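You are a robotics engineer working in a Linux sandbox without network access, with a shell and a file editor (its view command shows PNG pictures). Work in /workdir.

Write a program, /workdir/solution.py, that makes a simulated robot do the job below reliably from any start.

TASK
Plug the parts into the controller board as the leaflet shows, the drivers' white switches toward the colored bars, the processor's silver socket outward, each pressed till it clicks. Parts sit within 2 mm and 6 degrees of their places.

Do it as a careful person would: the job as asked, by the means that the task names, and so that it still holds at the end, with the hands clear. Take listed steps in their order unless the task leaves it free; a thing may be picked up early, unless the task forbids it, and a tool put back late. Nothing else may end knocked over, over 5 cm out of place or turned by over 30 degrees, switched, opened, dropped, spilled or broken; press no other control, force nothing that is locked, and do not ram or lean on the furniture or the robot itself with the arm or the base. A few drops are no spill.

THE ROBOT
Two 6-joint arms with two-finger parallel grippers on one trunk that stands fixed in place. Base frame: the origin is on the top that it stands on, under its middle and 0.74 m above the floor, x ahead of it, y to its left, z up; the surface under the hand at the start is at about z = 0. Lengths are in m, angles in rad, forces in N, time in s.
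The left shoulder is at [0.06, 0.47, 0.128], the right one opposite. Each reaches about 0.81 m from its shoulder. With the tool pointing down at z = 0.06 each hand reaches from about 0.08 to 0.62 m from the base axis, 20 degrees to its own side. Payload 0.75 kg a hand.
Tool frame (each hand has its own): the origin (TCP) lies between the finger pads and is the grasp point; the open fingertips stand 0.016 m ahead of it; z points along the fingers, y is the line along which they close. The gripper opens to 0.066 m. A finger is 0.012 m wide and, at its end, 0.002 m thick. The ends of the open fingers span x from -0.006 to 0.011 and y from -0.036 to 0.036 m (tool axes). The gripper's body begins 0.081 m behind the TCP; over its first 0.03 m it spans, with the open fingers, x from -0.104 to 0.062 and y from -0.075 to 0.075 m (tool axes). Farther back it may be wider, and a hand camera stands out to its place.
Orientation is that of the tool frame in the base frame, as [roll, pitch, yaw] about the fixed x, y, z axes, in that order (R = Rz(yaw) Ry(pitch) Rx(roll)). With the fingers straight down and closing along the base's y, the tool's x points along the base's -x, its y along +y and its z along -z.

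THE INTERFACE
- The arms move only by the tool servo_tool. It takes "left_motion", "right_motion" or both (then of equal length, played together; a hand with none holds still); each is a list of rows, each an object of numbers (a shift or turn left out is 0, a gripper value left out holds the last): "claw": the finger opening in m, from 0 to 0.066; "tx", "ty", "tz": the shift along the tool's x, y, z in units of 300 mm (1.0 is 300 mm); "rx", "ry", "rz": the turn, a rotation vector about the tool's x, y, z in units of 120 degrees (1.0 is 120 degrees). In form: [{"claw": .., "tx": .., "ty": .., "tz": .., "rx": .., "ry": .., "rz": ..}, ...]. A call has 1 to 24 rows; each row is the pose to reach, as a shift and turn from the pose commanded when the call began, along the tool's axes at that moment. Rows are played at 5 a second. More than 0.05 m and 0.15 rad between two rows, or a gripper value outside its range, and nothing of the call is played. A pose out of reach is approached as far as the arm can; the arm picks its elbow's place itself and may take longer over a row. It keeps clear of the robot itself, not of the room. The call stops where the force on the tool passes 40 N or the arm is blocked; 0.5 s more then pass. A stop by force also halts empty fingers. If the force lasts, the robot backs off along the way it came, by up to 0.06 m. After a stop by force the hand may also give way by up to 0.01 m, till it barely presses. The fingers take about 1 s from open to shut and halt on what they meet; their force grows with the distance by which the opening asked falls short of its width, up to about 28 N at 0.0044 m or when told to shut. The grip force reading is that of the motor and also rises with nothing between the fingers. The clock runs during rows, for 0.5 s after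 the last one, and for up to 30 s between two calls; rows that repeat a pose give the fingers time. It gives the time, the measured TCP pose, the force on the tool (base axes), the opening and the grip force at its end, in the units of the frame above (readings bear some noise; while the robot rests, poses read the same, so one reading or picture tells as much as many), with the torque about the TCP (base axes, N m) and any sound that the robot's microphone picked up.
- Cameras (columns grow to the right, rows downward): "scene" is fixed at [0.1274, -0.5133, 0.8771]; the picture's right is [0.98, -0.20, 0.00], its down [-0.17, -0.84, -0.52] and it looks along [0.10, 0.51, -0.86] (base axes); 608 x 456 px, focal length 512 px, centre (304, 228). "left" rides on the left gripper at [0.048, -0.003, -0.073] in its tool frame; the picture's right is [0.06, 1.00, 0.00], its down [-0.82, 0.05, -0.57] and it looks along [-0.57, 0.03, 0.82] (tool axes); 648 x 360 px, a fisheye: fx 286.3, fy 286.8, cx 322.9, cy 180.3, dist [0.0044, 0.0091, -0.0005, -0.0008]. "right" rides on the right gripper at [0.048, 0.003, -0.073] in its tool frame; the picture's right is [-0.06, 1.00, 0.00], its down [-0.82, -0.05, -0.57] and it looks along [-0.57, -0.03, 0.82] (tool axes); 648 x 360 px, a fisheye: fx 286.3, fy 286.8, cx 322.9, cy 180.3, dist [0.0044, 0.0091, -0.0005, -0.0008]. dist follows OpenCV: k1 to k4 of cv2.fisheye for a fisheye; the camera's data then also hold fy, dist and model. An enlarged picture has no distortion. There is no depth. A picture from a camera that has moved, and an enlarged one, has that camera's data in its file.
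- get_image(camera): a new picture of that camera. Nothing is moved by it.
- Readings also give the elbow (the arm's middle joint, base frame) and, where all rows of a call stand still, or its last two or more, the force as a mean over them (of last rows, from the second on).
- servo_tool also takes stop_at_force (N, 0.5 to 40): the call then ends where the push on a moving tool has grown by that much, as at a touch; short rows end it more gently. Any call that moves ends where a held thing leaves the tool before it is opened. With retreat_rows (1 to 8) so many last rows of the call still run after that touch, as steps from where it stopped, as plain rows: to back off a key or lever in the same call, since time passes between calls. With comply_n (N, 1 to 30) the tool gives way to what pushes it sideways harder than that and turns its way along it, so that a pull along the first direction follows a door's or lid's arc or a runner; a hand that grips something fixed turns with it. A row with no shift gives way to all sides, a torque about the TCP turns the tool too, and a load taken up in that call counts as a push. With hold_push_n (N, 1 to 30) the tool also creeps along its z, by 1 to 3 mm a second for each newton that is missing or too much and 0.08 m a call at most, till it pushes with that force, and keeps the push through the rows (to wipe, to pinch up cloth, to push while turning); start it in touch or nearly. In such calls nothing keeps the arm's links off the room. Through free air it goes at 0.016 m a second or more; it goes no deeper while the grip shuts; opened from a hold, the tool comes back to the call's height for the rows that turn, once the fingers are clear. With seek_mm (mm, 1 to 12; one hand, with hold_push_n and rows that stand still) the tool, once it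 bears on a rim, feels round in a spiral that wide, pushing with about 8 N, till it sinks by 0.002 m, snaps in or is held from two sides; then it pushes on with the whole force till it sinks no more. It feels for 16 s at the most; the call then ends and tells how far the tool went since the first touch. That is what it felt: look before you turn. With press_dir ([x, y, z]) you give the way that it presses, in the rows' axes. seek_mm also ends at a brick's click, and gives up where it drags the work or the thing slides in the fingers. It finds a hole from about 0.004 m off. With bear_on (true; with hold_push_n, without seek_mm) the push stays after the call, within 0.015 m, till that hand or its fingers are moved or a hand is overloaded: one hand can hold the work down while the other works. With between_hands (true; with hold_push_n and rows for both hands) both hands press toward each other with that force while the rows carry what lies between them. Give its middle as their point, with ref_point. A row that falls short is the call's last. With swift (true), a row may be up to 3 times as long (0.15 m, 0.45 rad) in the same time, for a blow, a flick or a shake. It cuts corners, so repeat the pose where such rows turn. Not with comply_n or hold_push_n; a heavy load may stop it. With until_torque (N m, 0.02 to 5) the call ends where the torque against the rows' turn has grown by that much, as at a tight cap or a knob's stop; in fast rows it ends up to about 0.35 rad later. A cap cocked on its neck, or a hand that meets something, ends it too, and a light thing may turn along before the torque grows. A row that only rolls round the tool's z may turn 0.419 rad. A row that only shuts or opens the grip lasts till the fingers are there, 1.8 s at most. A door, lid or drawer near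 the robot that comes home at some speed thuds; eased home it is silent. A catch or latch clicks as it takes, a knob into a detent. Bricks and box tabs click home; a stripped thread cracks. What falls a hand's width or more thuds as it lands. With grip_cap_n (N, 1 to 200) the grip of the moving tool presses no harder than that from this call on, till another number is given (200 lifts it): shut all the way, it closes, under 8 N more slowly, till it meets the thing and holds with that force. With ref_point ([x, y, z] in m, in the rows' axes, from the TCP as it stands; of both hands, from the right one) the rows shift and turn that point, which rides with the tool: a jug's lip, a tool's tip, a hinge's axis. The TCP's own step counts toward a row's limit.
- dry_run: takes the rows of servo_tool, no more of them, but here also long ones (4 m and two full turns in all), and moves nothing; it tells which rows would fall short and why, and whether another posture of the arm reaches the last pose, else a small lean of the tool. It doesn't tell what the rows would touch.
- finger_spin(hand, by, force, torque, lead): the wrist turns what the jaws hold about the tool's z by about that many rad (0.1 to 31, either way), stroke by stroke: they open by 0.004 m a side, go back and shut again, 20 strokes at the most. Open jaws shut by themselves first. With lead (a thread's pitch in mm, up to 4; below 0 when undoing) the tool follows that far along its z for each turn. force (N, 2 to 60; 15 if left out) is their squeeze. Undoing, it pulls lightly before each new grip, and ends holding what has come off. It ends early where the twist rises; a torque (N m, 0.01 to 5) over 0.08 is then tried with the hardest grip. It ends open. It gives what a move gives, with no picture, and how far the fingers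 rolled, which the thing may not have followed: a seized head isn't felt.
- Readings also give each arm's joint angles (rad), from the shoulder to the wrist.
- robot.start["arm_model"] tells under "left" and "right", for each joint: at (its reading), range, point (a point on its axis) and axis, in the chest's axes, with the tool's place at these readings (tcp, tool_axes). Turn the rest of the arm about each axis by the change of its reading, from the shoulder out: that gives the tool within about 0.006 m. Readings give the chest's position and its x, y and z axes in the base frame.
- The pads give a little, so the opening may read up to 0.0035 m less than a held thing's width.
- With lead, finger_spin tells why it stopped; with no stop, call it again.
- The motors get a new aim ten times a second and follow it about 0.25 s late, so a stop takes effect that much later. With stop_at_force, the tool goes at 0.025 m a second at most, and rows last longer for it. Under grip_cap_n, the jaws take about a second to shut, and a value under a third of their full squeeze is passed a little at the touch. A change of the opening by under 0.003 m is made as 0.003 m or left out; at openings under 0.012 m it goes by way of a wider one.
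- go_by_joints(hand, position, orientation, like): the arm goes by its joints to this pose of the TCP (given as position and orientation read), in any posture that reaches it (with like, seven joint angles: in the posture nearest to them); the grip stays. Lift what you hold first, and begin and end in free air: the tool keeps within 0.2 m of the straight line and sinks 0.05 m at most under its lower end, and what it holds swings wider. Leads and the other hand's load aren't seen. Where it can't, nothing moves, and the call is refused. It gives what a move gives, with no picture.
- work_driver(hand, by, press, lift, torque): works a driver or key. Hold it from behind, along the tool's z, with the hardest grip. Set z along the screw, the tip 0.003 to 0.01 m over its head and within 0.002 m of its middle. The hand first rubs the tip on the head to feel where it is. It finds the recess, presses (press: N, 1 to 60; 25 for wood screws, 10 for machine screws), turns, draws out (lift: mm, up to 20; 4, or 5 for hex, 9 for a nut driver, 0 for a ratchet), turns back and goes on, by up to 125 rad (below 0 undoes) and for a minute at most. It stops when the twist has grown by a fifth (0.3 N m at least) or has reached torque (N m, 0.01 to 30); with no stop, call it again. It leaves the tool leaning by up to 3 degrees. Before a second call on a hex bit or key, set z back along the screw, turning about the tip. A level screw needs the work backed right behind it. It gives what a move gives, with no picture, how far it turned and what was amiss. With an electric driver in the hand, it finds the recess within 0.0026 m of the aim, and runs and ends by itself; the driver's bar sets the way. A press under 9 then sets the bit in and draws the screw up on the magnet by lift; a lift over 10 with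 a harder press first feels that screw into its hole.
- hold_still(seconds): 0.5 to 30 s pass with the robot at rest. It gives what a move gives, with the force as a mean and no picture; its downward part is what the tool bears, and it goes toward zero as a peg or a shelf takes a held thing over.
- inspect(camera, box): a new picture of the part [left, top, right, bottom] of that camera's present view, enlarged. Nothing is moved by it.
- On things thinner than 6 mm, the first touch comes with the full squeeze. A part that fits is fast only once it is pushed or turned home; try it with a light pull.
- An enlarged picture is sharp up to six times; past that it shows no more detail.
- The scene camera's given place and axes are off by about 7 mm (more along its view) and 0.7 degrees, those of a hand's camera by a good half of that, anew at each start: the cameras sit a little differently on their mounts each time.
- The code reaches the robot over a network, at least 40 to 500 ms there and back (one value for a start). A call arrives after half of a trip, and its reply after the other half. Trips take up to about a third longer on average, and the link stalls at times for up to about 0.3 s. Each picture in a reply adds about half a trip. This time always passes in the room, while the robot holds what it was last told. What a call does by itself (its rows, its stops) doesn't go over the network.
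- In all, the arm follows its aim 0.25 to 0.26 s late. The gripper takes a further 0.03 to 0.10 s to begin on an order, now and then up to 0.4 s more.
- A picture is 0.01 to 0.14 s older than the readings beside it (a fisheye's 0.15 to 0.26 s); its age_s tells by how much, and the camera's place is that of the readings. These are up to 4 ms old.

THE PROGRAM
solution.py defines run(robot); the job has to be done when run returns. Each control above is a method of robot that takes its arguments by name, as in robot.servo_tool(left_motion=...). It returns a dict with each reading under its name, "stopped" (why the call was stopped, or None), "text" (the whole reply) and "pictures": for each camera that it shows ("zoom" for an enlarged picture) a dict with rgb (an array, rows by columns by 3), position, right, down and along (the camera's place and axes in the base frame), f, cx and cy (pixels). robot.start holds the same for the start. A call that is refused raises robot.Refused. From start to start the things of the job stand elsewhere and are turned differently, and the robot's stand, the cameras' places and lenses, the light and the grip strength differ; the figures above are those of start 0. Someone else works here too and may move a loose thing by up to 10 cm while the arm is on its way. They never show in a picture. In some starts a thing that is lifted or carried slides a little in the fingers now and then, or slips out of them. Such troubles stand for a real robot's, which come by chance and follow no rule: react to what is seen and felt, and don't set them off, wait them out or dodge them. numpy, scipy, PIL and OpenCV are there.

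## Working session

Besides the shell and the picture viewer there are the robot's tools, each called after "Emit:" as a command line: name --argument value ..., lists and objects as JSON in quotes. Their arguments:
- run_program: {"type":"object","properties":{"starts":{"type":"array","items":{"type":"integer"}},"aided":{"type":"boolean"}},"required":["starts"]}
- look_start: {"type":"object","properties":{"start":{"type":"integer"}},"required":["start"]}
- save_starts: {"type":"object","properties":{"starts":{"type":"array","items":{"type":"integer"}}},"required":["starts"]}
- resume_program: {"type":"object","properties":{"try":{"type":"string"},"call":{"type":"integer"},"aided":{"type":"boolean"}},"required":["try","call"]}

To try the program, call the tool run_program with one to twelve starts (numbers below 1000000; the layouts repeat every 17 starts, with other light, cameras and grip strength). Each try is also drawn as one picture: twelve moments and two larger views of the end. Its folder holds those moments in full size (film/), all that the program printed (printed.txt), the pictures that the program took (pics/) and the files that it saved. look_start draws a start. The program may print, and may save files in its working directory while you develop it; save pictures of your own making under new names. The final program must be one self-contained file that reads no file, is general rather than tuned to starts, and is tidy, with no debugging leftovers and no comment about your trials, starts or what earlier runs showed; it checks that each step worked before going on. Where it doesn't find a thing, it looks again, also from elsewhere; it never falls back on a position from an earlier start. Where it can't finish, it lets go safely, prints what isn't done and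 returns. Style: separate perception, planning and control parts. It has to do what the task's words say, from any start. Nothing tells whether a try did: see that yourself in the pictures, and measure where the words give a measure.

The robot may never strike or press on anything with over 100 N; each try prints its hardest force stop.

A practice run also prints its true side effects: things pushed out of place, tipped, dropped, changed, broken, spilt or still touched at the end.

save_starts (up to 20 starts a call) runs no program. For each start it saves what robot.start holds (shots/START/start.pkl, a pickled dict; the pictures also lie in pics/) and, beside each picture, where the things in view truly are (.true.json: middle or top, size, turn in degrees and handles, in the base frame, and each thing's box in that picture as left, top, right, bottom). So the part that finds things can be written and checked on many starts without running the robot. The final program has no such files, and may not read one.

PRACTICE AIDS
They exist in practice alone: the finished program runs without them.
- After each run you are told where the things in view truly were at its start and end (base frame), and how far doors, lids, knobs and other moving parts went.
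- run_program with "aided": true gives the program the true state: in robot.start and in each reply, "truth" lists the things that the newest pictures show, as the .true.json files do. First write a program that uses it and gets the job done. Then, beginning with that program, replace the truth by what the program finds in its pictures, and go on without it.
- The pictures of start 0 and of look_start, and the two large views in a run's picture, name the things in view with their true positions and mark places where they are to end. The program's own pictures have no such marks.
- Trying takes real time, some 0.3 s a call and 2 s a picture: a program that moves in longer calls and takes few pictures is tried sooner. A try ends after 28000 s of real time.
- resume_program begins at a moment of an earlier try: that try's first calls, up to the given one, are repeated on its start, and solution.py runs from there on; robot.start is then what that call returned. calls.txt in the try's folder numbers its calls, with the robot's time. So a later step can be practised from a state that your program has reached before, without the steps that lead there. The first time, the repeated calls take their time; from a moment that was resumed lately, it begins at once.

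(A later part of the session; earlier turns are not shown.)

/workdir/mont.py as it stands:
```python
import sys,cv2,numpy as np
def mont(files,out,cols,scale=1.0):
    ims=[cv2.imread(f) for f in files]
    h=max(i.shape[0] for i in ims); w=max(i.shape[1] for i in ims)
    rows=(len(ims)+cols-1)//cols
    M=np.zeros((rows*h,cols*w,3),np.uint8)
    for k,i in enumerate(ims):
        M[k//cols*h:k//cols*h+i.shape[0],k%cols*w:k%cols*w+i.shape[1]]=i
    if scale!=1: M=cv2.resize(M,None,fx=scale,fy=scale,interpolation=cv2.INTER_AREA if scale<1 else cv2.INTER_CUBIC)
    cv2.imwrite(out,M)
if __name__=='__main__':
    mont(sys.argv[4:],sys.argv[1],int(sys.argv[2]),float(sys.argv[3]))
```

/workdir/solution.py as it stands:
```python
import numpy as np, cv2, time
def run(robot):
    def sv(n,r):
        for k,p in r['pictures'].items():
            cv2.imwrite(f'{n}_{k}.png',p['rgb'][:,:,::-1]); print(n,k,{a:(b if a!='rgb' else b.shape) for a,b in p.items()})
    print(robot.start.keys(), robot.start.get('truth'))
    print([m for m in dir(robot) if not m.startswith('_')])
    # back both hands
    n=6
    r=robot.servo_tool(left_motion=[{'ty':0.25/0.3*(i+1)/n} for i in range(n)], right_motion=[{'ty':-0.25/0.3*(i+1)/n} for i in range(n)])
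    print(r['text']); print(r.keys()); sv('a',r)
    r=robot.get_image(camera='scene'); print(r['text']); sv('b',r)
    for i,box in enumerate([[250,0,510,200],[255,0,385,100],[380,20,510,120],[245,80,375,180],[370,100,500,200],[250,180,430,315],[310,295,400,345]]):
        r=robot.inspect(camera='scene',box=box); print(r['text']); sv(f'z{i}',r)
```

Emit:
run_program --starts '[2]' --aided true

```text
start 2: the program ran to its end; ended at 3 s after 9 calls; force stops 0; side effects: none; picture: runs/003_start2/film.png
truly, at the start (base frame, m): blue stepper driver middle [0.475, 0.295, 0.014], turned -124.0 degrees; green terminal block middle [0.364, -0.186, 0.011], turned -124.0 degrees; blue stepper driver middle [0.545, 0.357, 0.014], turned -21.0 degrees; green terminal block middle [0.46, -0.085, 0.011], turned -120.0 degrees; blue stepper driver middle [0.098, 0.064, 0.014], turned -60.0 degrees; green terminal block middle [0.149, -0.206, 0.011], turned -41.0 degrees; gold stepper driver middle [0.408, 0.279, 0.011], turned -66.0 degrees; green terminal block middle [0.357, -0.231, 0.011], turned 98.0 degrees; gold stepper driver middle [0.341, 0.314, 0.011], turned -29.0 degrees; green terminal block middle [0.57, -0.257, 0.011], turned 159.0 degrees; gold stepper driver middle [0.198, 0.108, 0.011], turned -103.0 degrees; green terminal block middle [0.526, -0.265, 0.011], turned -119.0 degrees; red processor module middle [0.169, 0.293, 0.012], turned 88.0 degrees; black relay middle [0.267, -0.23, 0.018], turned 171.0 degrees; red fuse middle [0.129, -0.038, 0.002], turned 102.0 degrees; yellow fuse middle [0.23, 0.227, 0.002], turned 54.0 degrees
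truly, at the end (base frame, m): blue stepper driver middle [0.475, 0.295, 0.014], turned -124.0 degrees; green terminal block middle [0.364, -0.186, 0.011], turned -124.0 degrees; blue stepper driver middle [0.545, 0.357, 0.014], turned -21.0 degrees; green terminal block middle [0.46, -0.085, 0.011], turned -120.0 degrees; blue stepper driver middle [0.098, 0.064, 0.014], turned -60.0 degrees; green terminal block middle [0.149, -0.206, 0.011], turned -41.0 degrees; gold stepper driver middle [0.408, 0.279, 0.011], turned -66.0 degrees; green terminal block middle [0.357, -0.231, 0.011], turned 98.0 degrees; gold stepper driver middle [0.341, 0.314, 0.011], turned -29.0 degrees; green terminal block middle [0.57, -0.257, 0.011], turned 159.0 degrees; gold stepper driver middle [0.198, 0.108, 0.011], turned -103.0 degrees; green terminal block middle [0.526, -0.265, 0.011], turned -119.0 degrees; red processor module middle [0.169, 0.293, 0.012], turned 88.0 degrees; black relay middle [0.267, -0.23, 0.018], turned 171.0 degrees; red fuse middle [0.129, -0.038, 0.002], turned 102.0 degrees; yellow fuse middle [0.23, 0.227, 0.002], turned 54.0 degrees
s', 'truth', 'pictures'])
taken
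b scene {'position': array([-0.055 , -0.0386,  1.0529]), 'right': array([ 0.2579, -0.9662,  0.    ]), 'down': array([-0.8993, -0.24  , -0.3657]), 'along': array([ 0.3533,  0.0943, -0.9307]), 'f': 591.7, 'cx': 304.0, 'cy': 228.0, 'age_s': 0.086, 'rgb': (456, 608, 3)}
2.28 times; it has an f, cx and cy of its own
z0 zoom {'position': array([-0.055 , -0.0386,  1.0529]), 'right': array([ 0.2579, -0.9662,  0.    ]), 'down': array([-0.8993, -0.24  , -0.3657]), 'along': array([ 0.3533,  0.0943, -0.9307]), 'f': 1349.1, 'cx': 130.7, 'cy': 519.8, 'age_s': 0.103, 'rgb': (456, 608, 3)}
4.56 times; it has an f, cx and cy of its own
z1 zoom {'position': array([-0.055 , -0.0386,  1.0529]), 'right': array([ 0.2579, -0.9662,  0.    ]), 'down': array([-0.8993, -0.24  , -0.3657]), 'along': array([ 0.3533,  0.0943, -0.9307]), 'f': 2698.2, 'cx': 231.0, 'cy': 1039.7, 'age_s': 0.074, 'rgb': (456, 608, 3)}
4.56 times; it has an f, cx and cy of its own
z2 zoom {'position': array([-0.055 , -0.0386,  1.0529]), 'right': array([ 0.2579, -0.9662,  0.    ]), 'down': array([-0.8993, -0.24  , -0.3657]), 'along': array([ 0.3533,  0.0943, -0.9307]), 'f': 2698.2, 'cx': -339.0, 'cy': 948.5, 'age_s': 0.101, 'rgb': (456, 608, 3)}
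4.56 times; it has an f, cx and cy of its own
z3 zoom {'position': array([-0.055 , -0.0386,  1.0529]), 'right': array([ 0.2579, -0.9662,  0.    ]), 'down': array([-0.8993, -0.24  , -0.3657]), 'along': array([ 0.3533,  0.0943, -0.9307]), 'f': 2698.2, 'cx': 276.6, 'cy': 674.9, 'age_s': 0.072, 'rgb': (456, 608, 3)}
4.56 times; it has an f, cx and cy of its own
z4 zoom {'position': array([-0.055 , -0.0386,  1.0529]), 'right': array([ 0.2579, -0.9662,  0.    ]), 'down': array([-0.8993, -0.24  , -0.3657]), 'along': array([ 0.3533,  0.0943, -0.9307]), 'f': 2698.2, 'cx': -293.4, 'cy': 583.7, 'age_s': 0.089, 'rgb': (456, 608, 3)}
3.38 times; it has an f, cx and cy of its own
z5 zoom {'position': array([-0.055 , -0.0386,  1.0529]), 'right': array([ 0.2579, -0.9662,  0.    ]), 'down': array([-0.8993, -0.24  , -0.3657]), 'along': array([ 0.3533,  0.0943, -0.9307]), 'f': 1998.7, 'cx': 182.4, 'cy': 162.1, 'age_s': 0.06, 'rgb': (456, 608, 3)}
6.76 times; it has an f, cx and cy of its own
z6 zoom {'position': array([-0.055 , -0.0386,  1.0529]), 'right': array([ 0.2579, -0.9662,  0.    ]), 'down': array([-0.8993, -0.24  , -0.3657]), 'along': array([ 0.3533,  0.0943, -0.9307]), 'f': 3997.4, 'cx': -40.5, 'cy': -393.5, 'age_s': 0.107, 'rgb': (456, 608, 3)}
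```

```bash
cd /workdir; ls -R runs/003_start2; head -c 9000 runs/003_start2/printed.txt | cut -c1-700; cat runs/003_start2/calls.txt | cut -c1-200
```

```text
runs/003_start2:
b_scene.png
calls.txt
film
film.png
pics
printed.txt
solution.py
z0_zoom.png
z1_zoom.png
z2_zoom.png
z3_zoom.png
z4_zoom.png
z5_zoom.png
z6_zoom.png

runs/003_start2/film:
00_0s.png
01_0s.png
02_0s.png
03_2s.png
04_2s.png
05_2s.png
06_2s.png
07_2s.png
08_2s.png
09_3s.png
10_3s.png
11_3s.png

runs/003_start2/pics:
000_left.json
000_left.png
000_right.json
000_right.png
000_scene.json
000_scene.png
002_scene.json
002_scene.png
003_zoom.json
003_zoom.png
004_zoom.json
004_zoom.png
005_zoom.json
005_zoom.png
006_zoom.json
006_zoom.png
007_zoom.json
007_zoom.png
008_zoom.json
008_zoom.png
009_zoom.json
009_zoom.png
dict_keys(['stopped', 'text', 'time_s', 'left_position', 'left_orientation', 'left_force', 'left_torque', 'left_width', 'left_finger_force', 'left_joint angles', 'left_elbow', 'right_position', 'right_orientation', 'right_force', 'right_torque', 'right_width', 'right_finger_force', 'right_joint angles', 'right_elbow', 'chest position', 'chest axes', 'truth', 'pictures', 'arm_model']) [{'name': 'blue stepper driver', 'centre': [0.475, 0.295, 0.014], 'size': [0.024, 0.032, 0.027], 'yaw': -124.0, 'tilt': 0, 'foot_top_z': [0.0, 0.027]}, {'name': 'green terminal block', 'centre': [0.364, -0.186, 0.011], 'size': [0.021, 0.014, 0.022], 'yaw': -124.0, 'tilt': 0, 'foot_top_z': [0.0, 0.022]}, {'name':
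['Refused', 'start']
time_s: 1.8
left_position: [0.3643, 0.5929, 0.2437]
left_orientation: [-3.14, -0.017, -3.14]
left_force: [-5.5, -2.7, -3.4]
left_torque: [0.01, 0.01, 0.13]
left_width: 0.066
left_finger_force: 0.1
left_joint angles: [-0.382, -0.091, 0.0, 1.625, -0.005, 1.625, -0.38]
left_elbow: [0.0899, 0.4819, 0.4318]
right_position: [0.3471, -0.3205, 0.2163]
right_orientation: [-3.133, -0.022, -3.138]
right_force: [6.1, 2.6, 3.6]
right_torque: [-0.05, 0.09, -0.12]
right_width: 0.066
right_finger_force: 0.0
right_joint angles: [0.48, -0.101, 0.0, 1.728, 0.002, 1.539, 0.475]
right_elbow: [0.0849, -0.4572, 0.433]
left joints allow a turn about the tool's z of: [2.618, -3.316]
right joints allow a turn about the tool's z of: [2.443, -3.491]
chest position: [-0.0001, 0.0001, 0.1279]
chest axes: [[1.0, 0.0, 0.0], [0.0, 1.0, 0.0], [0.0, 0.0, 1.0]]
dict_keys(['stopped', 'text', 'time_s', 'left_position', 'left_orientation', 'left_force', 'left_torque', 'left_width', 'left_finger_force', 'left_joint angles', 'left_elbow', 'right_position', 'right_orientation', 'right_force', 'right_torque', 'right_width', 'right_finger_force', 'right_joint angles', 'right_elbow', "left joints allow a turn about the tool's z of", "right joints allow a turn about the tool's z of", 'chest position', 'chest axes', 'truth', 'pictures'])
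taken
b scene {'position': array([-0.055 , -0.0386,  1.0529]), 'right': array([ 0.2579, -0.9662,  0.    ]), 'down': array([-0.8993, -0.24  , -0.3657]), 'along': array([ 0.3533,  0.0943, -0.9307]), 'f': 591.7, 'cx': 304.0, 'cy': 228.0, 'age_s': 0.086, 'rgb': (456, 608, 3)}
2.28 times; it has an f, cx and cy of its own
z0 zoom {'position': array([-0.055 , -0.0386,  1.0529]), 'right': array([ 0.2579, -0.9662,  0.    ]), 'down': array([-0.8993, -0.24  , -0.3657]), 'along': array([ 0.3533,  0.0943, -0.9307]), 'f': 1349.1, 'cx': 130.7, 'cy': 519.8, 'age_s': 0.103, 'rgb': (456, 608, 3)}
4.56 times; it has an f, cx and cy of its own
z1 zoom {'position': array([-0.055 , -0.0386,  1.0529]), 'right': array([ 0.2579, -0.9662,  0.    ]), 'down': array([-0.8993, -0.24  , -0.3657]), 'along': array([ 0.3533,  0.0943, -0.9307]), 'f': 2698.2, 'cx': 231.0, 'cy': 1039.7, 'age_s': 0.074, 'rgb': (456, 608, 3)}
4.56 times; it has an f, cx and cy of its own
z2 zoom {'position': array([-0.055 , -0.0386,  1.0529]), 'right': array([ 0.2579, -0.9662,  0.    ]), 'down': array([-0.8993, -0.24  , -0.3657]), 'along': array([ 0.3533,  0.0943, -0.9307]), 'f': 2698.2, 'cx': -339.0, 'cy': 948.5, 'age_s': 0.101, 'rgb': (456, 608, 3)}
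4.56 times; it has an f, cx and cy of its own
z3 zoom {'position': array([-0.055 , -0.0386,  1.0529]), 'right': array([ 0.2579, -0.9662,  0.    ]), 'down': array([-0.8993, -0.24  , -0.3657]), 'along': array([ 0.3533,  0.0943, -0.9307]), 'f': 2698.2, 'cx': 276.6, 'cy': 674.9, 'age_s': 0.072, 'rgb': (456, 608, 3)}
4.56 times; it has an f, cx and cy of its own
z4 zoom {'position': array([-0.055 , -0.0386,  1.0529]), 'right': array([ 0.2579, -0.9662,  0.    ]), 'down': array([-0.8993, -0.24  , -0.3657]), 'along': array([ 0.3533,  0.0943, -0.9307]), 'f': 2698.2, 'cx': -293.4, 'cy': 583.7, 'age_s': 0.089, 'rgb': (456, 608, 3)}
3.38 times; it has an f, cx and cy of its own
z5 zoom {'position': array([-0.055 , -0.0386,  1.0529]), 'right': array([ 0.2579, -0.9662,  0.    ]), 'down': array([-0.8993, -0.24  , -0.3657]), 'along': array([ 0.3533,  0.0943, -0.9307]), 'f': 1998.7, 'cx': 182.4, 'cy': 162.1, 'age_s': 0.06, 'rgb': (456, 608, 3)}
6.76 times; it has an f, cx and cy of its own
z6 zoom {'position': array([-0.055 , -0.0386,  1.0529]), 'right': array([ 0.2579, -0.9662,  0.    ]), 'down': array([-0.8993, -0.24  , -0.3657]), 'along': array([ 0.3533,  0.0943, -0.9307]), 'f': 3997.4, 'cx': -40.5, 'cy': -393.5, 'age_s': 0.107, 'rgb': (456, 608, 3)}
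1 1.8 s servo_tool
2 1.9 s get_image
3 2.0 s inspect
4 2.2 s inspect
5 2.4 s inspect
6 2.5 s inspect
7 2.7 s inspect
8 2.9 s inspect
9 3.0 s inspect
```

```bash
cd /workdir; python3 mont.py tmp/a.png 3 1 runs/003_start2/z{1,2,0,3,4,5}_zoom.png runs/003_start2/z6_zoom.png runs/003_start2/b_scene.png
```

```text
(no output)
```

View /workdir/tmp/a.png

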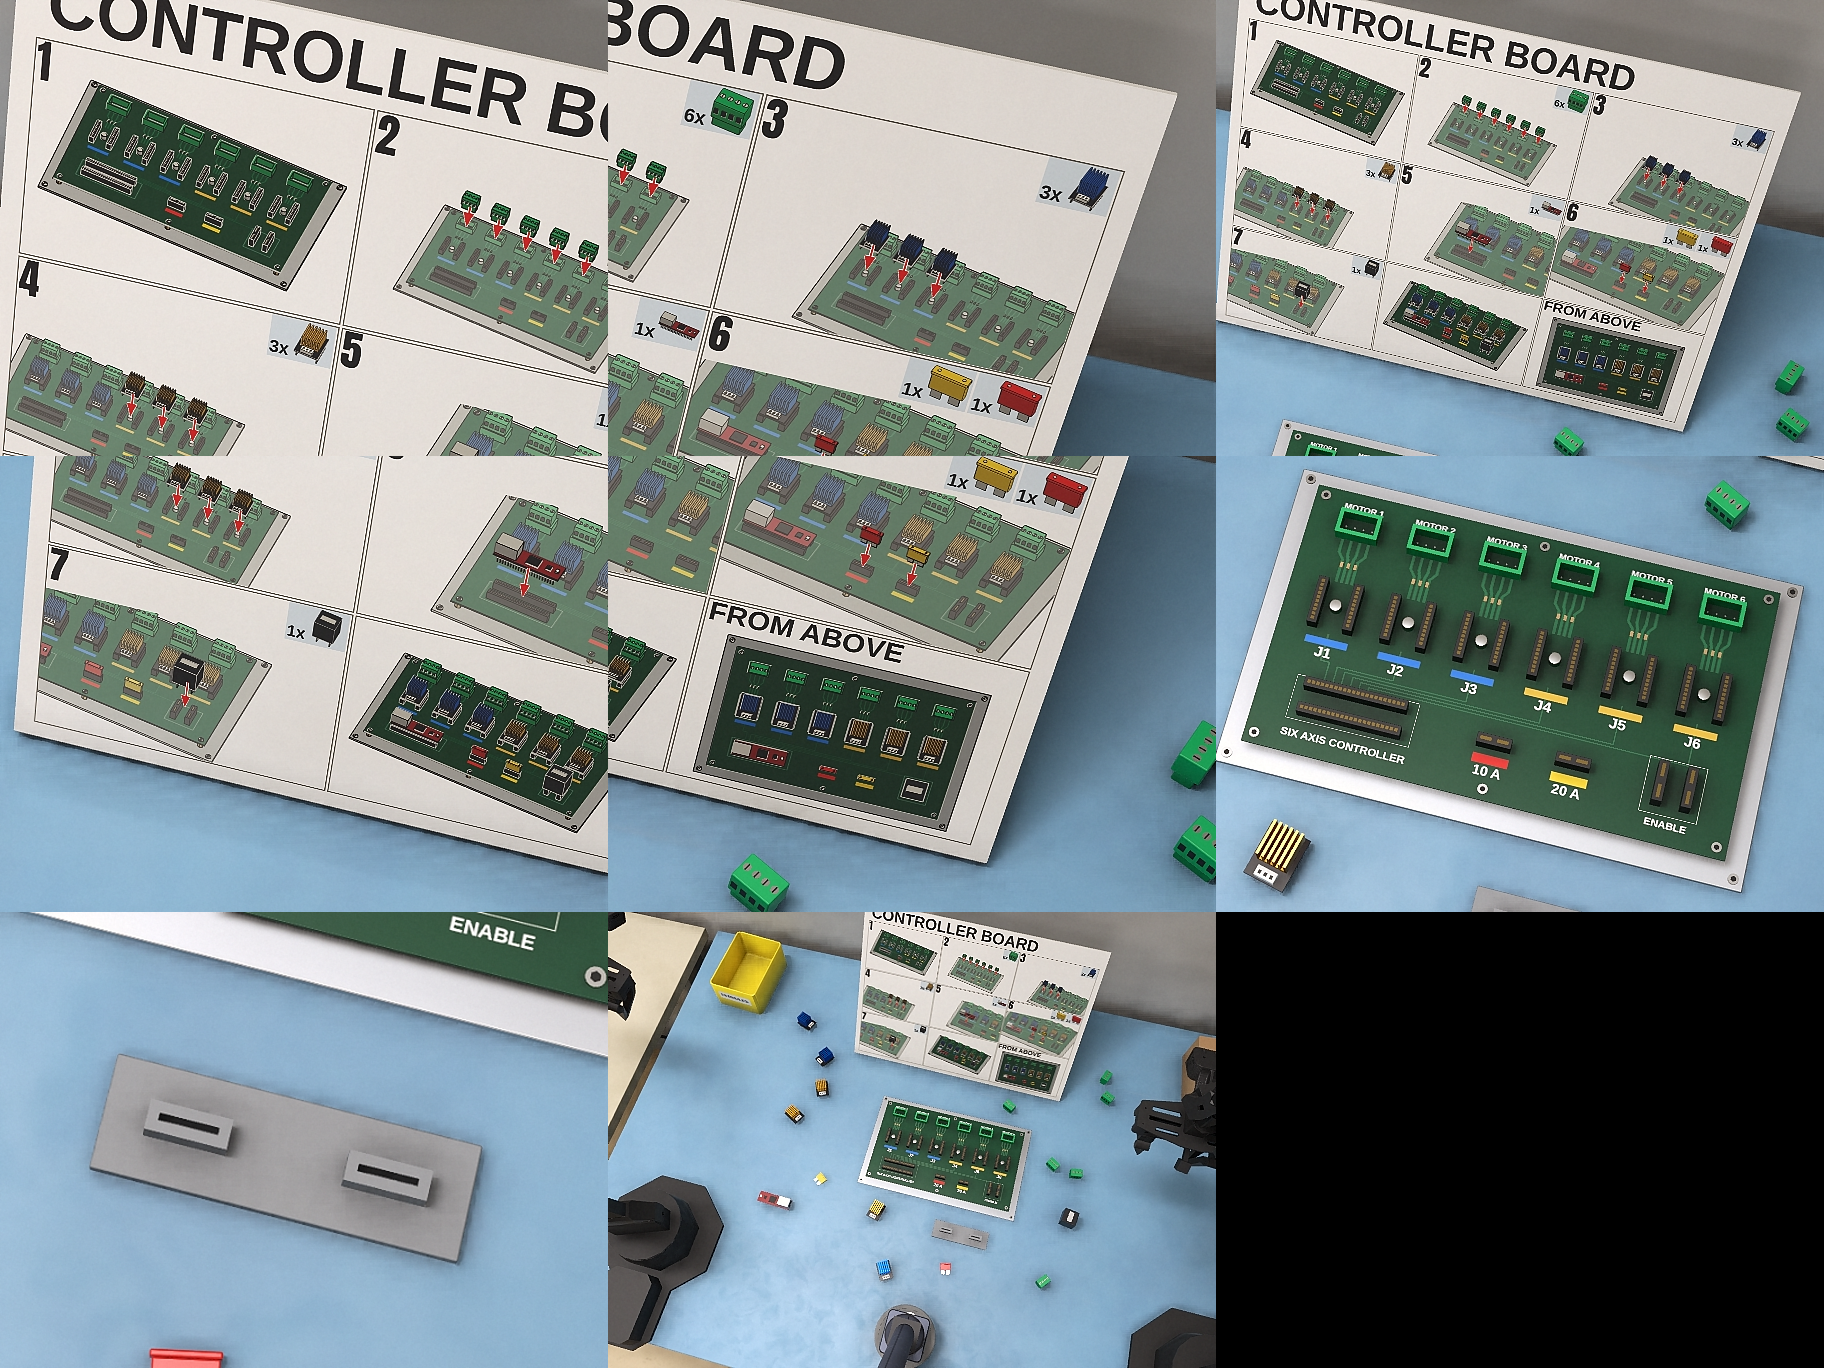

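```bash
cd /workdir; mkdir -p src exp; cat > exp/base.py <<'E'
import numpy as np, cv2, time, pickle
from scipy.spatial.transform import Rotation as Rot
np.set_printoptions(precision=4,suppress=True,linewidth=200)
def pose(p,R):
    T=np.eye(4);T[:3,:3]=R;T[:3,3]=p;return T
def Rz(a): return Rot.from_euler('z',a).as_matrix()
def Ry(a): return Rot.from_euler('y',a).as_matrix()
def Rx(a): return Rot.from_euler('x',a).as_matrix()
DOWN=np.diag([-1.,1,-1])
class X:
    def __init__(s,robot):
        s.r=robot;s.last=robot.start;s.log=[];s.n=0
        s.cmd={h:s.meas(h) for h in('left','right')}
        s.rec('start',{},robot.start)
    def meas(s,h): return pose(s.last[h+'_position'],Rot.from_euler('xyz',s.last[h+'_orientation']).as_matrix())
    def rec(s,name,kw,r,tag=None):
        e={k:v for k,v in r.items() if k!='pictures'}
        e['pics']={k:{a:b for a,b in p.items() if a!='rgb'} for k,p in r.get('pictures',{}).items()}
        e.update(call=name,kw=kw,n=s.n,cmd={h:c.copy() for h,c in s.cmd.items()},tag=tag)
        s.log.append(e)
    def call(s,name,tag=None,**kw):
        r=getattr(s.r,name)(**kw);s.n+=1
        if 'left_position' in r: s.last=r
        s.rec(name,kw,r,tag);return r
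    def rows(s,h,Ts,claw=None):
        out=[]
        for T in Ts:
            D=np.linalg.inv(s.cmd[h])@T;t=D[:3,3]/0.3;w=Rot.from_matrix(D[:3,:3]).as_rotvec()/np.radians(120)
            d=dict(zip(('tx','ty','tz','rx','ry','rz'),map(float,np.r_[t,w])))
            if claw is not None:d['claw']=claw
            out.append(d)
        return out
    def play(s,h,Ts,claw=None,tag=None,**kw):
        for i in range(0,len(Ts),24):
            c=Ts[i:i+24];rows=s.rows(h,c,claw);s.cmd[h]=c[-1]
            r=s.call('servo_tool',tag=tag,**{h+'_motion':rows},**kw)
            if r['stopped']: print('STOP',r['stopped']);break
        return r
    def go(s,h,T,claw=None,step=0.04,hold=0,tag=None,**kw):
        A=s.cmd[h];w=Rot.from_matrix(T[:3,:3]@A[:3,:3].T).as_rotvec();d=T[:3,3]-A[:3,3]
        n=max(1,int(np.ceil(max(np.linalg.norm(d)/step,np.linalg.norm(w)/0.14))))
        Ts=[pose(A[:3,3]+d*k/n,Rot.from_rotvec(w*k/n).as_matrix()@A[:3,:3]) for k in range(1,n+1)]+[T]*hold
        return s.play(h,Ts,claw,tag,**kw)
    def err(s,h):
        M=s.meas(h);C=s.cmd[h]
        return np.r_[(M[:3,3]-C[:3,3])*1000,np.degrees(Rot.from_matrix(M[:3,:3]@C[:3,:3].T).as_rotvec())]
    def save(s): pickle.dump(s.log,open('log.pkl','wb'))
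E
cat > exp/e1.py <<'E'
def run(robot):
    x=X(robot);t0=time.time()
    x.go('right',pose([0.3,-0.35,0.25],DOWN))
    h='left'
    for p,yaw in [([0.33,0.06,0.2],0),([0.33,0.06,0.12],0),([0.33,0.06,0.07],0),([0.40,0.06,0.06],0),([0.28,0.06,0.06],0)]:
        r=x.go(h,pose(p,Rz(yaw)@DOWN),hold=2);print(x.err(h),r[h+'_force'])
        r=x.call('get_image',camera=h)
        r=x.call('inspect',camera=h,box=[162,0,486,180]);print(r['text'],x.log[-1]['pics'])
    print(time.time()-t0)
    # small steps
    T0=x.cmd[h].copy()
    for ax in range(3):
        for d in [1,2,3,4,5,6,7,8,7,6,5,4,3,2,1,0,-1,-2,-3,-4,-3,-2,-1,0]:
            T=T0.copy();T[ax,3]+=d/1000
            r=x.go(h,T,tag='step');print(ax,d,(x.meas(h)[:3,3]-T0[:3,3])*1000,x.err(h)[3:].round(2),r[h+'_force'])
    print(time.time()-t0)
    x.save()
E
cat exp/base.py exp/e1.py > solution.py
```

```text
(no output)
```

Emit:
run_program --starts '[2]'

```text
start 2: the program ran to its end; ended at 70 s after 88 calls; force stops 0; side effects: none; picture: runs/004_start2/film.png
truly, at the start (base frame, m): blue stepper driver middle [0.475, 0.295, 0.014], turned -124.0 degrees; green terminal block middle [0.364, -0.186, 0.011], turned -124.0 degrees; blue stepper driver middle [0.545, 0.357, 0.014], turned -21.0 degrees; green terminal block middle [0.46, -0.085, 0.011], turned -120.0 degrees; blue stepper driver middle [0.098, 0.064, 0.014], turned -60.0 degrees; green terminal block middle [0.149, -0.206, 0.011], turned -41.0 degrees; gold stepper driver middle [0.408, 0.279, 0.011], turned -66.0 degrees; green terminal block middle [0.357, -0.231, 0.011], turned 98.0 degrees; gold stepper driver middle [0.341, 0.314, 0.011], turned -29.0 degrees; green terminal block middle [0.57, -0.257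, 0.011], turned 159.0 degrees; gold stepper driver middle [0.198, 0.108, 0.011], turned -103.0 degrees; green terminal block middle [0.526, -0.265, 0.011], turned -119.0 degrees; red processor module middle [0.169, 0.293, 0.012], turned 88.0 degrees; black relay middle [0.267, -0.23, 0.018], turned 171.0 degrees; red fuse middle [0.129, -0.038, 0.002], turned 102.0 degrees; yellow fuse middle [0.23, 0.227, 0.002], turned 54.0 degrees
truly, at the end (base frame, m): blue stepper driver middle [0.475, 0.295, 0.014], turned -124.0 degrees; green terminal block middle [0.364, -0.186, 0.011], turned -124.0 degrees; blue stepper driver middle [0.545, 0.357, 0.014], turned -21.0 degrees; green terminal block middle [0.46, -0.085, 0.011], turned -120.0 degrees; blue stepper driver middle [0.098, 0.064, 0.014], turned -60.0 degrees; green terminal block middle [0.149, -0.206, 0.011], turned -41.0 degrees; gold stepper driver middle [0.408, 0.279, 0.011], turned -66.0 degrees; green terminal block middle [0.357, -0.231, 0.011], turned 98.0 degrees; gold stepper driver middle [0.341, 0.314, 0.011], turned -29.0 degrees; green terminal block middle [0.57, -0.257, 0.011], turned 159.0 degrees; gold stepper driver middle [0.198, 0.108, 0.011], turned -103.0 degrees; green terminal block middle [0.526, -0.265, 0.011], turned -119.0 degrees; red processor module middle [0.169, 0.293, 0.012], turned 88.0 degrees; black relay middle [0.267, -0.23, 0.018], turned 171.0 degrees; red fuse middle [0.129, -0.038, 0.002], turned 102.0 degrees; yellow fuse middle [0.23, 0.227, 0.002], turned 54.0 degrees
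 0.11 -0.09] [3.9, -9.9, -0.7]
1 7 [-0.7  6.4 -9.4] [1.29 0.11 0.03] [5.1, -10.8, -1.3]
1 8 [ 0.   7.8 -9.7] [1.29 0.11 0.03] [4.1, -9.6, -2.2]
1 7 [ 0.   7.8 -9.3] [1.29 0.11 0.03] [3.9, -8.6, -2.5]
1 6 [ 0.   7.9 -9.2] [1.29 0.   0.03] [3.0, -5.0, -2.0]
1 5 [ 0.1  7.8 -9.2] [1.29 0.   0.03] [0.9, -1.9, -2.1]
1 4 [ 0.4  7.3 -7.7] [1.29 0.   0.03] [-1.1, 3.9, -2.3]
1 3 [ 0.6  6.7 -6.8] [1.24 0.   0.03] [-2.1, 3.8, -2.4]
1 2 [ 1.   6.  -5.8] [ 1.01 -0.11 -0.03] [-2.1, 5.5, -1.4]
1 1 [ 1.7  5.1 -4.7] [ 0.89 -0.17 -0.03] [-3.0, 6.0, -1.3]
1 0 [ 2.3  4.1 -3.3] [ 0.78 -0.23 -0.02] [-3.1, 7.5, -1.2]
1 -1 [ 2.5  3.  -2.1] [ 0.72 -0.29  0.03] [-3.0, 7.8, -0.8]
1 -2 [ 3.1  2.1 -1.1] [ 0.61 -0.29  0.02] [-3.8, 8.4, -0.3]
1 -3 [ 3.1  1.9 -1.1] [ 0.61 -0.29  0.02] [-4.1, 8.3, -0.5]
1 -4 [ 3.6  0.5 -1.8] [ 0.61 -0.29  0.02] [-2.7, 8.8, 0.1]
1 -3 [ 3.7  0.2 -1.8] [ 0.61 -0.29  0.02] [-3.1, 4.9, 0.8]
1 -2 [ 3.7  0.1 -1.8] [ 0.61 -0.4   0.04] [-0.1, 0.8, 1.6]
1 -1 [ 4.1 -0.5 -1.9] [ 0.49 -0.4   0.04] [2.5, -3.7, 1.6]
1 0 [ 3.7  0.1 -2.7] [ 0.61 -0.4   0.04] [1.4, -4.9, 1.4]
2 1 [ 3.5  0.7 -3.3] [ 0.66 -0.29 -0.02] [2.6, -5.0, 0.6]
2 2 [ 3.2  1.1 -3.5] [ 0.78 -0.29 -0.02] [2.2, -3.7, -1.0]
2 3 [ 2.8  1.6 -3.6] [ 0.89 -0.17 -0.02] [2.1, -4.7, -0.7]
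2 4 [ 2.3  2.2 -3.2] [ 1.12 -0.11  0.02] [0.1, -0.5, -2.1]
2 5 [ 2.2  3.1 -3.3] [ 1.29 -0.   -0.03] [-0.3, -0.1, -3.4]
2 6 [ 2.2  3.  -3.2] [ 1.29 -0.   -0.03] [0.7, -1.4, -2.5]
2 7 [ 2.   3.4 -3. ] [ 1.41  0.11 -0.04] [1.1, -1.1, -2.7]
2 8 [ 1.5  3.9 -2.8] [ 1.58  0.17 -0.04] [1.4, 0.1, -3.1]
2 7 [ 1.6  3.8 -2.6] [ 1.58  0.17 -0.04] [1.9, -3.5, -2.2]
2 6 [ 1.8  3.5 -2.5] [1.41 0.12 0.03] [2.2, -2.7, -1.5]
2 5 [ 2.1  3.3 -2.5] [1.29 0.   0.03] [1.0, -0.7, -0.7]
2 4 [ 2.5  1.9 -2.2] [ 1.01 -0.11  0.03] [2.4, -3.8, 0.2]
2 3 [ 2.5  1.9 -2.2] [ 1.01 -0.11  0.03] [2.3, -3.5, 0.4]
2 2 [ 2.7  1.5 -2.2] [ 0.89 -0.23  0.04] [2.4, -3.3, -0.4]
2 1 [ 2.7  1.4 -2.3] [ 0.84 -0.29  0.03] [0.0, -1.8, 1.6]
2 0 [ 3.1  0.8 -2.5] [ 0.61 -0.4   0.03] [3.5, -4.0, 0.3]
2 -1 [ 3.3  0.5 -2.6] [ 0.49 -0.4   0.03] [1.8, -2.4, 0.6]
2 -2 [ 3.   1.  -3.7] [ 0.49 -0.4   0.03] [2.1, -3.1, 2.0]
2 -3 [ 3.1  0.8 -3.8] [ 0.49 -0.4   0.03] [0.0, -1.1, 1.6]
2 -4 [ 3.3  0.5 -3.9] [ 0.38 -0.52  0.04] [-0.6, -0.8, 1.9]
2 -3 [ 3.2  0.5 -4. ] [ 0.38 -0.52  0.04] [2.1, -2.7, 1.2]
2 -2 [ 3.2  0.6 -4.1] [ 0.38 -0.52  0.04] [0.7, -1.5, 1.6]
2 -1 [ 3.   1.  -4.2] [ 0.49 -0.4   0.04] [1.0, -1.3, 1.7]
2 0 [ 2.8  1.5 -4.2] [ 0.72 -0.29 -0.03] [-0.7, 1.0, -0.4]
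39.924487352371216
```

```bash
cd /workdir; head -48 runs/004_start2/printed.txt | cut -c1-600; ls runs/004_start2/pics; python3 mont.py tmp/a.png 3 1 runs/004_start2/pics/0{04,05,07,08,10,11,13,14}_*.png
```

```text
[ 0.      1.1    -1.2     0.6066 -0.1163 -0.3198] [-6.2, 9.0, -3.7]
1.52 times; it has an f, cx and cy of its own {'zoom': {'position': array([0.2816, 0.0565, 0.2725]), 'right': array([-0.0566,  0.9984,  0.0109]), 'down': array([0.8156, 0.04  , 0.5772]), 'along': array([ 0.5758,  0.0416, -0.8165]), 'f': 434.4, 'cx': 321.0, 'cy': 504.3, 'age_s': 0.183}}
[ 0.7    -0.7     2.8    -0.0362 -0.5155 -0.4925] [0.0, -0.2, 2.5]
1.52 times; it has an f, cx and cy of its own {'zoom': {'position': array([0.2819, 0.0553, 0.196 ]), 'right': array([-0.0534,  0.9986,  0.0009]), 'down': array([0.8122, 0.0428, 0.5818]), 'along': array([ 0.5809,  0.0318, -0.8133]), 'f': 434.4, 'cx': 321.0, 'cy': 504.3, 'age_s': 0.177}}
[ 1.     -1.6     3.6    -0.0362 -0.5155 -0.4925] [0.2, -0.9, 3.5]
1.52 times; it has an f, cx and cy of its own {'zoom': {'position': array([0.2824, 0.0547, 0.1469]), 'right': array([-0.0523,  0.9986,  0.0004]), 'down': array([0.8121, 0.0422, 0.582 ]), 'along': array([ 0.5812,  0.0308, -0.8132]), 'f': 434.4, 'cx': 321.0, 'cy': 504.3, 'age_s': 0.184}}
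[ 0.8     2.     -0.5     0.6073 -0.1123  0.4356] [-8.3, 9.8, -0.3]
1.52 times; it has an f, cx and cy of its own {'zoom': {'position': array([0.3527, 0.0567, 0.1331]), 'right': array([-0.0679,  0.9977,  0.0115]), 'down': array([0.8159, 0.0489, 0.5761]), 'along': array([ 0.5741,  0.0486, -0.8173]), 'f': 434.4, 'cx': 321.0, 'cy': 504.3, 'age_s': 0.167}}
[ 2.5     1.     -9.1     1.2948  0.111  -0.3217] [4.9, -9.6, -1.5]
1.52 times; it has an f, cx and cy of its own {'zoom': {'position': array([0.2343, 0.0555, 0.1248]), 'right': array([-0.0569,  0.9981,  0.0235]), 'down': array([0.8179, 0.0331, 0.5744]), 'along': array([ 0.5726,  0.0519, -0.8182]), 'f': 434.4, 'cx': 321.0, 'cy': 504.3, 'age_s': 0.185}}
19.030463695526123
0 1 [ 2.4  1.3 -8.8] [ 1.29  0.11 -0.32] [5.4, -9.5, -1.6]
0 2 [ 2.4  1.3 -8.7] [ 1.29  0.11 -0.32] [1.9, -5.5, -1.6]
0 3 [ 2.5  1.3 -8.6] [ 1.29  0.11 -0.32] [1.9, -4.6, -1.4]
0 4 [ 3.   1.4 -8.4] [ 1.29  0.11 -0.21] [1.8, -2.6, -1.7]
0 5 [ 3.2  1.5 -8.3] [ 1.29  0.11 -0.21] [-1.4, -0.3, -2.4]
0 6 [ 4.1  2.3 -8.2] [ 1.29  0.06 -0.02] [-3.0, 2.1, -3.6]
0 7 [ 5.6  2.2 -7.2] [1.18 0.   0.03] [-2.8, 2.8, -3.1]
0 8 [ 5.9  2.2 -7.1] [1.18 0.   0.03] [-1.4, 0.6, -1.6]
0 7 [ 6.   2.2 -7. ] [1.18 0.   0.03] [-1.3, 0.6, -1.9]
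0 6 [ 6.1  2.1 -6.9] [1.12 0.   0.03] [-0.3, 0.1, -1.1]
0 5 [ 6.   2.  -6.7] [1.12 0.   0.03] [0.4, -0.2, -1.4]
0 4 [ 6.1  1.9 -6.6] [1.12 0.   0.03] [2.8, -4.3, -0.8]
0 3 [ 6.1  1.8 -6.6] [ 1.12 -0.11  0.04] [3.6, -5.1, -0.8]
0 2 [ 6.1  1.8 -6.5] [ 1.01 -0.11 -0.02] [5.1, -6.2, -0.4]
0 1 [ 5.4  2.4 -7.6] [1.12 0.   0.02] [5.3, -7.0, -1.9]
0 0 [ 4.9  2.2 -7.4] [1.12 0.   0.02] [5.5, -6.8, -0.3]
0 -1 [ 3.9  3.  -8.8] [1.18 0.   0.02] [6.1, -8.7, -2.3]
0 -2 [ 3.1  2.9 -9. ] [1.29 0.   0.03] [5.1, -9.6, -1.9]
0 -3 [ 2.5  2.6 -9.1] [1.29 0.11 0.03] [6.7, -7.9, -1.5]
0 -4 [ 0.6  2.3 -9.3] [1.29 0.11 0.03] [5.1, -8.7, -2.9]
0 -3 [ 0.5  2.4 -9.2] [1.29 0.11 0.03] [4.7, -8.6, -2.5]
0 -2 [ 0.5  2.4 -9.1] [1.29 0.11 0.03] [2.3, -3.1, -2.3]
0 -1 [ 0.5  2.3 -9. ] [1.29 0.   0.03] [1.2, -2.7, -2.0]
0 0 [ 0.4  2.5 -8.9] [1.29 0.11 0.03] [0.2, -0.7, -2.5]
1 1 [ 0.4  2.7 -8.4] [1.29 0.11 0.03] [1.2, -3.1, -1.5]
1 2 [ 0.6  2.6 -8.3] [1.29 0.   0.03] [3.0, -6.8, -1.2]
1 3 [ 0.5  2.8 -8.6] [1.29 0.   0.03] [4.2, -9.0, -1.2]
1 4 [-0.1  4.2 -9.5] [1.41 0.12 0.03] [4.0, -9.1, -1.6]
1 5 [-0.4  4.7 -9.2] [1.29 0.11 0.03] [4.3, -10.8, -1.9]
1 6 [-0.4  5.6 -9. ] [ 1.29  0.11 -0.09] [3.9, -9.9, -0.7]
1 7 [-0.7  6.4 -9.4] [1.29 0.11 0.03] [5.1, -10.8, -1.3]
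1 8 [ 0.   7.8 -9.7] [1.29 0.11 0.03] [4.1, -9.6, -2.2]
1 7 [ 0.   7.8 -9.3] [1.29 0.11 0.03] [3.9, -8.6, -2.5]
1 6 [ 0.   7.9 -9.2] [1.29 0.   0.03] [3.0, -5.0, -2.0]
1 5 [ 0.1  7.8 -9.2] [1.29 0.   0.03] [0.9, -1.9, -2.1]
1 4 [ 0.4  7.3 -7.7] [1.29 0.   0.03] [-1.1, 3.9, -2.3]
1 3 [ 0.6  6.7 -6.8] [1.24 0.   0.03] [-2.1, 3.8, -2.4]
000_left.json
000_left.png
000_right.json
000_right.png
000_scene.json
000_scene.png
003_left.json
003_left.png
004_zoom.json
004_zoom.png
007_left.json
007_left.png
008_zoom.json
008_zoom.png
010_left.json
010_left.png
011_zoom.json
011_zoom.png
014_left.json
014_left.png
015_zoom.json
015_zoom.png
017_left.json
017_left.png
018_zoom.json
018_zoom.png[ WARN:0@0.022] global loadsave.cpp:275 findDecoder imread_('runs/004_start2/pics/005_*.png'): can't open/read file: check file path/integrity
[ WARN:0@0.064] global loadsave.cpp:275 findDecoder imread_('runs/004_start2/pics/013_*.png'): can't open/read file: check file path/integrity
Traceback (most recent call last):
  File "/workdir/mont.py", line 12, in <module>
    mont(sys.argv[4:],sys.argv[1],int(sys.argv[2]),float(sys.argv[3]))
    ~~~~^^^^^^^^^^^^^^^^^^^^^^^^^^^^^^^^^^^^^^^^^^^^^^^^^^^^^^^^^^^^^^
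  File "/workdir/mont.py", line 4, in mont
    h=max(i.shape[0] for i in ims); w=max(i.shape[1] for i in ims)
  File "/workdir/mont.py", line 4, in <genexpr>
    h=max(i.shape[0] for i in ims); w=max(i.shape[1] for i in ims)
          ^^^^^^^
AttributeError: 'NoneType' object has no attribute 'shape'
```

View /workdir/tmp/a.png

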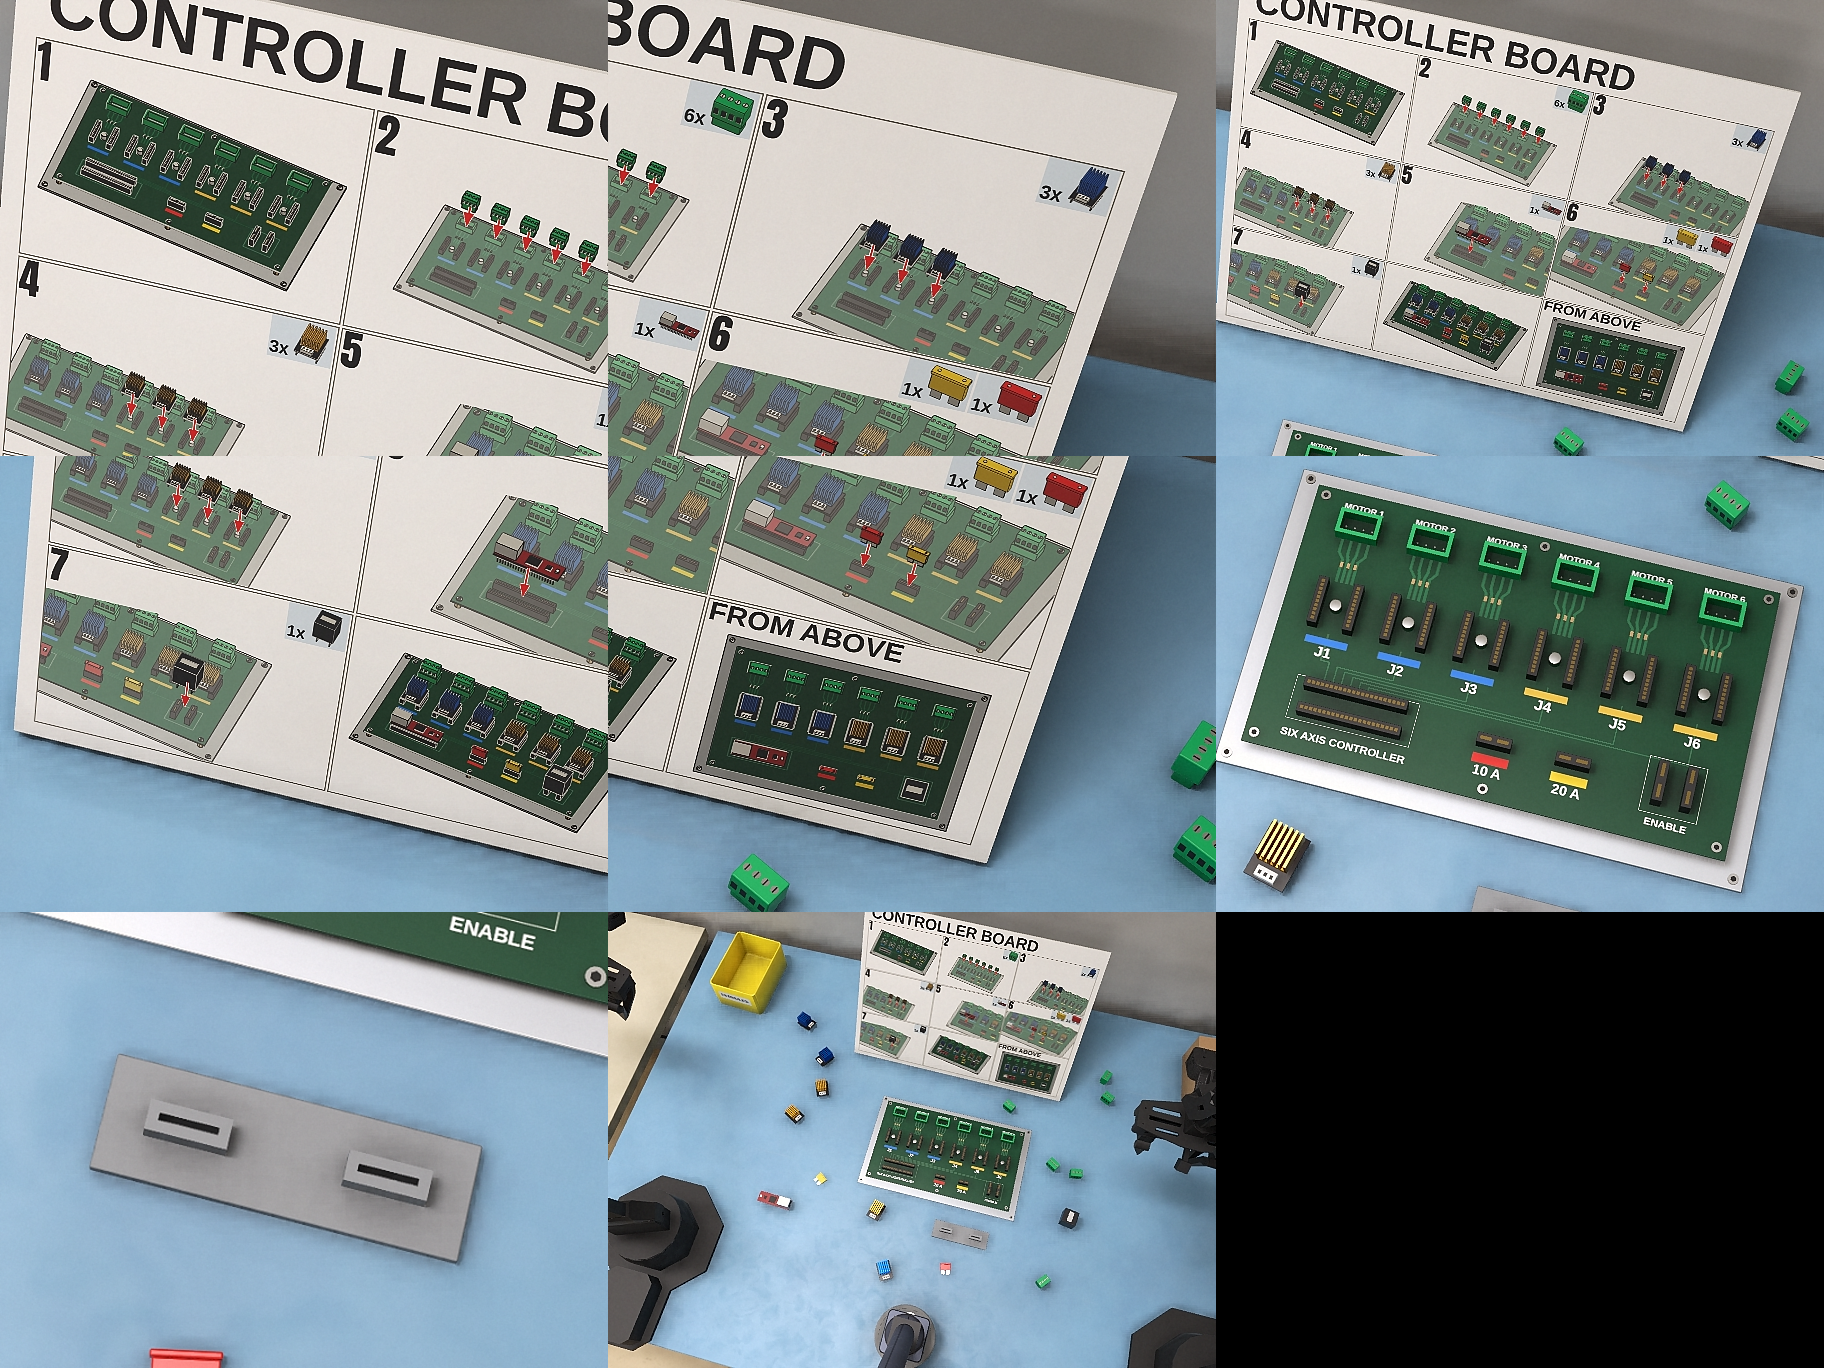

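```bash
cd /workdir; rm tmp/a.png; python3 mont.py tmp/a.png 2 1 runs/004_start2/pics/0{03,04,07,08,10,11,14,18}_*.png; python3 -c "
import cv2;print(cv2.imread('runs/004_start2/pics/004_zoom.png').shape)"
```

```text
(648, 648, 3)
```

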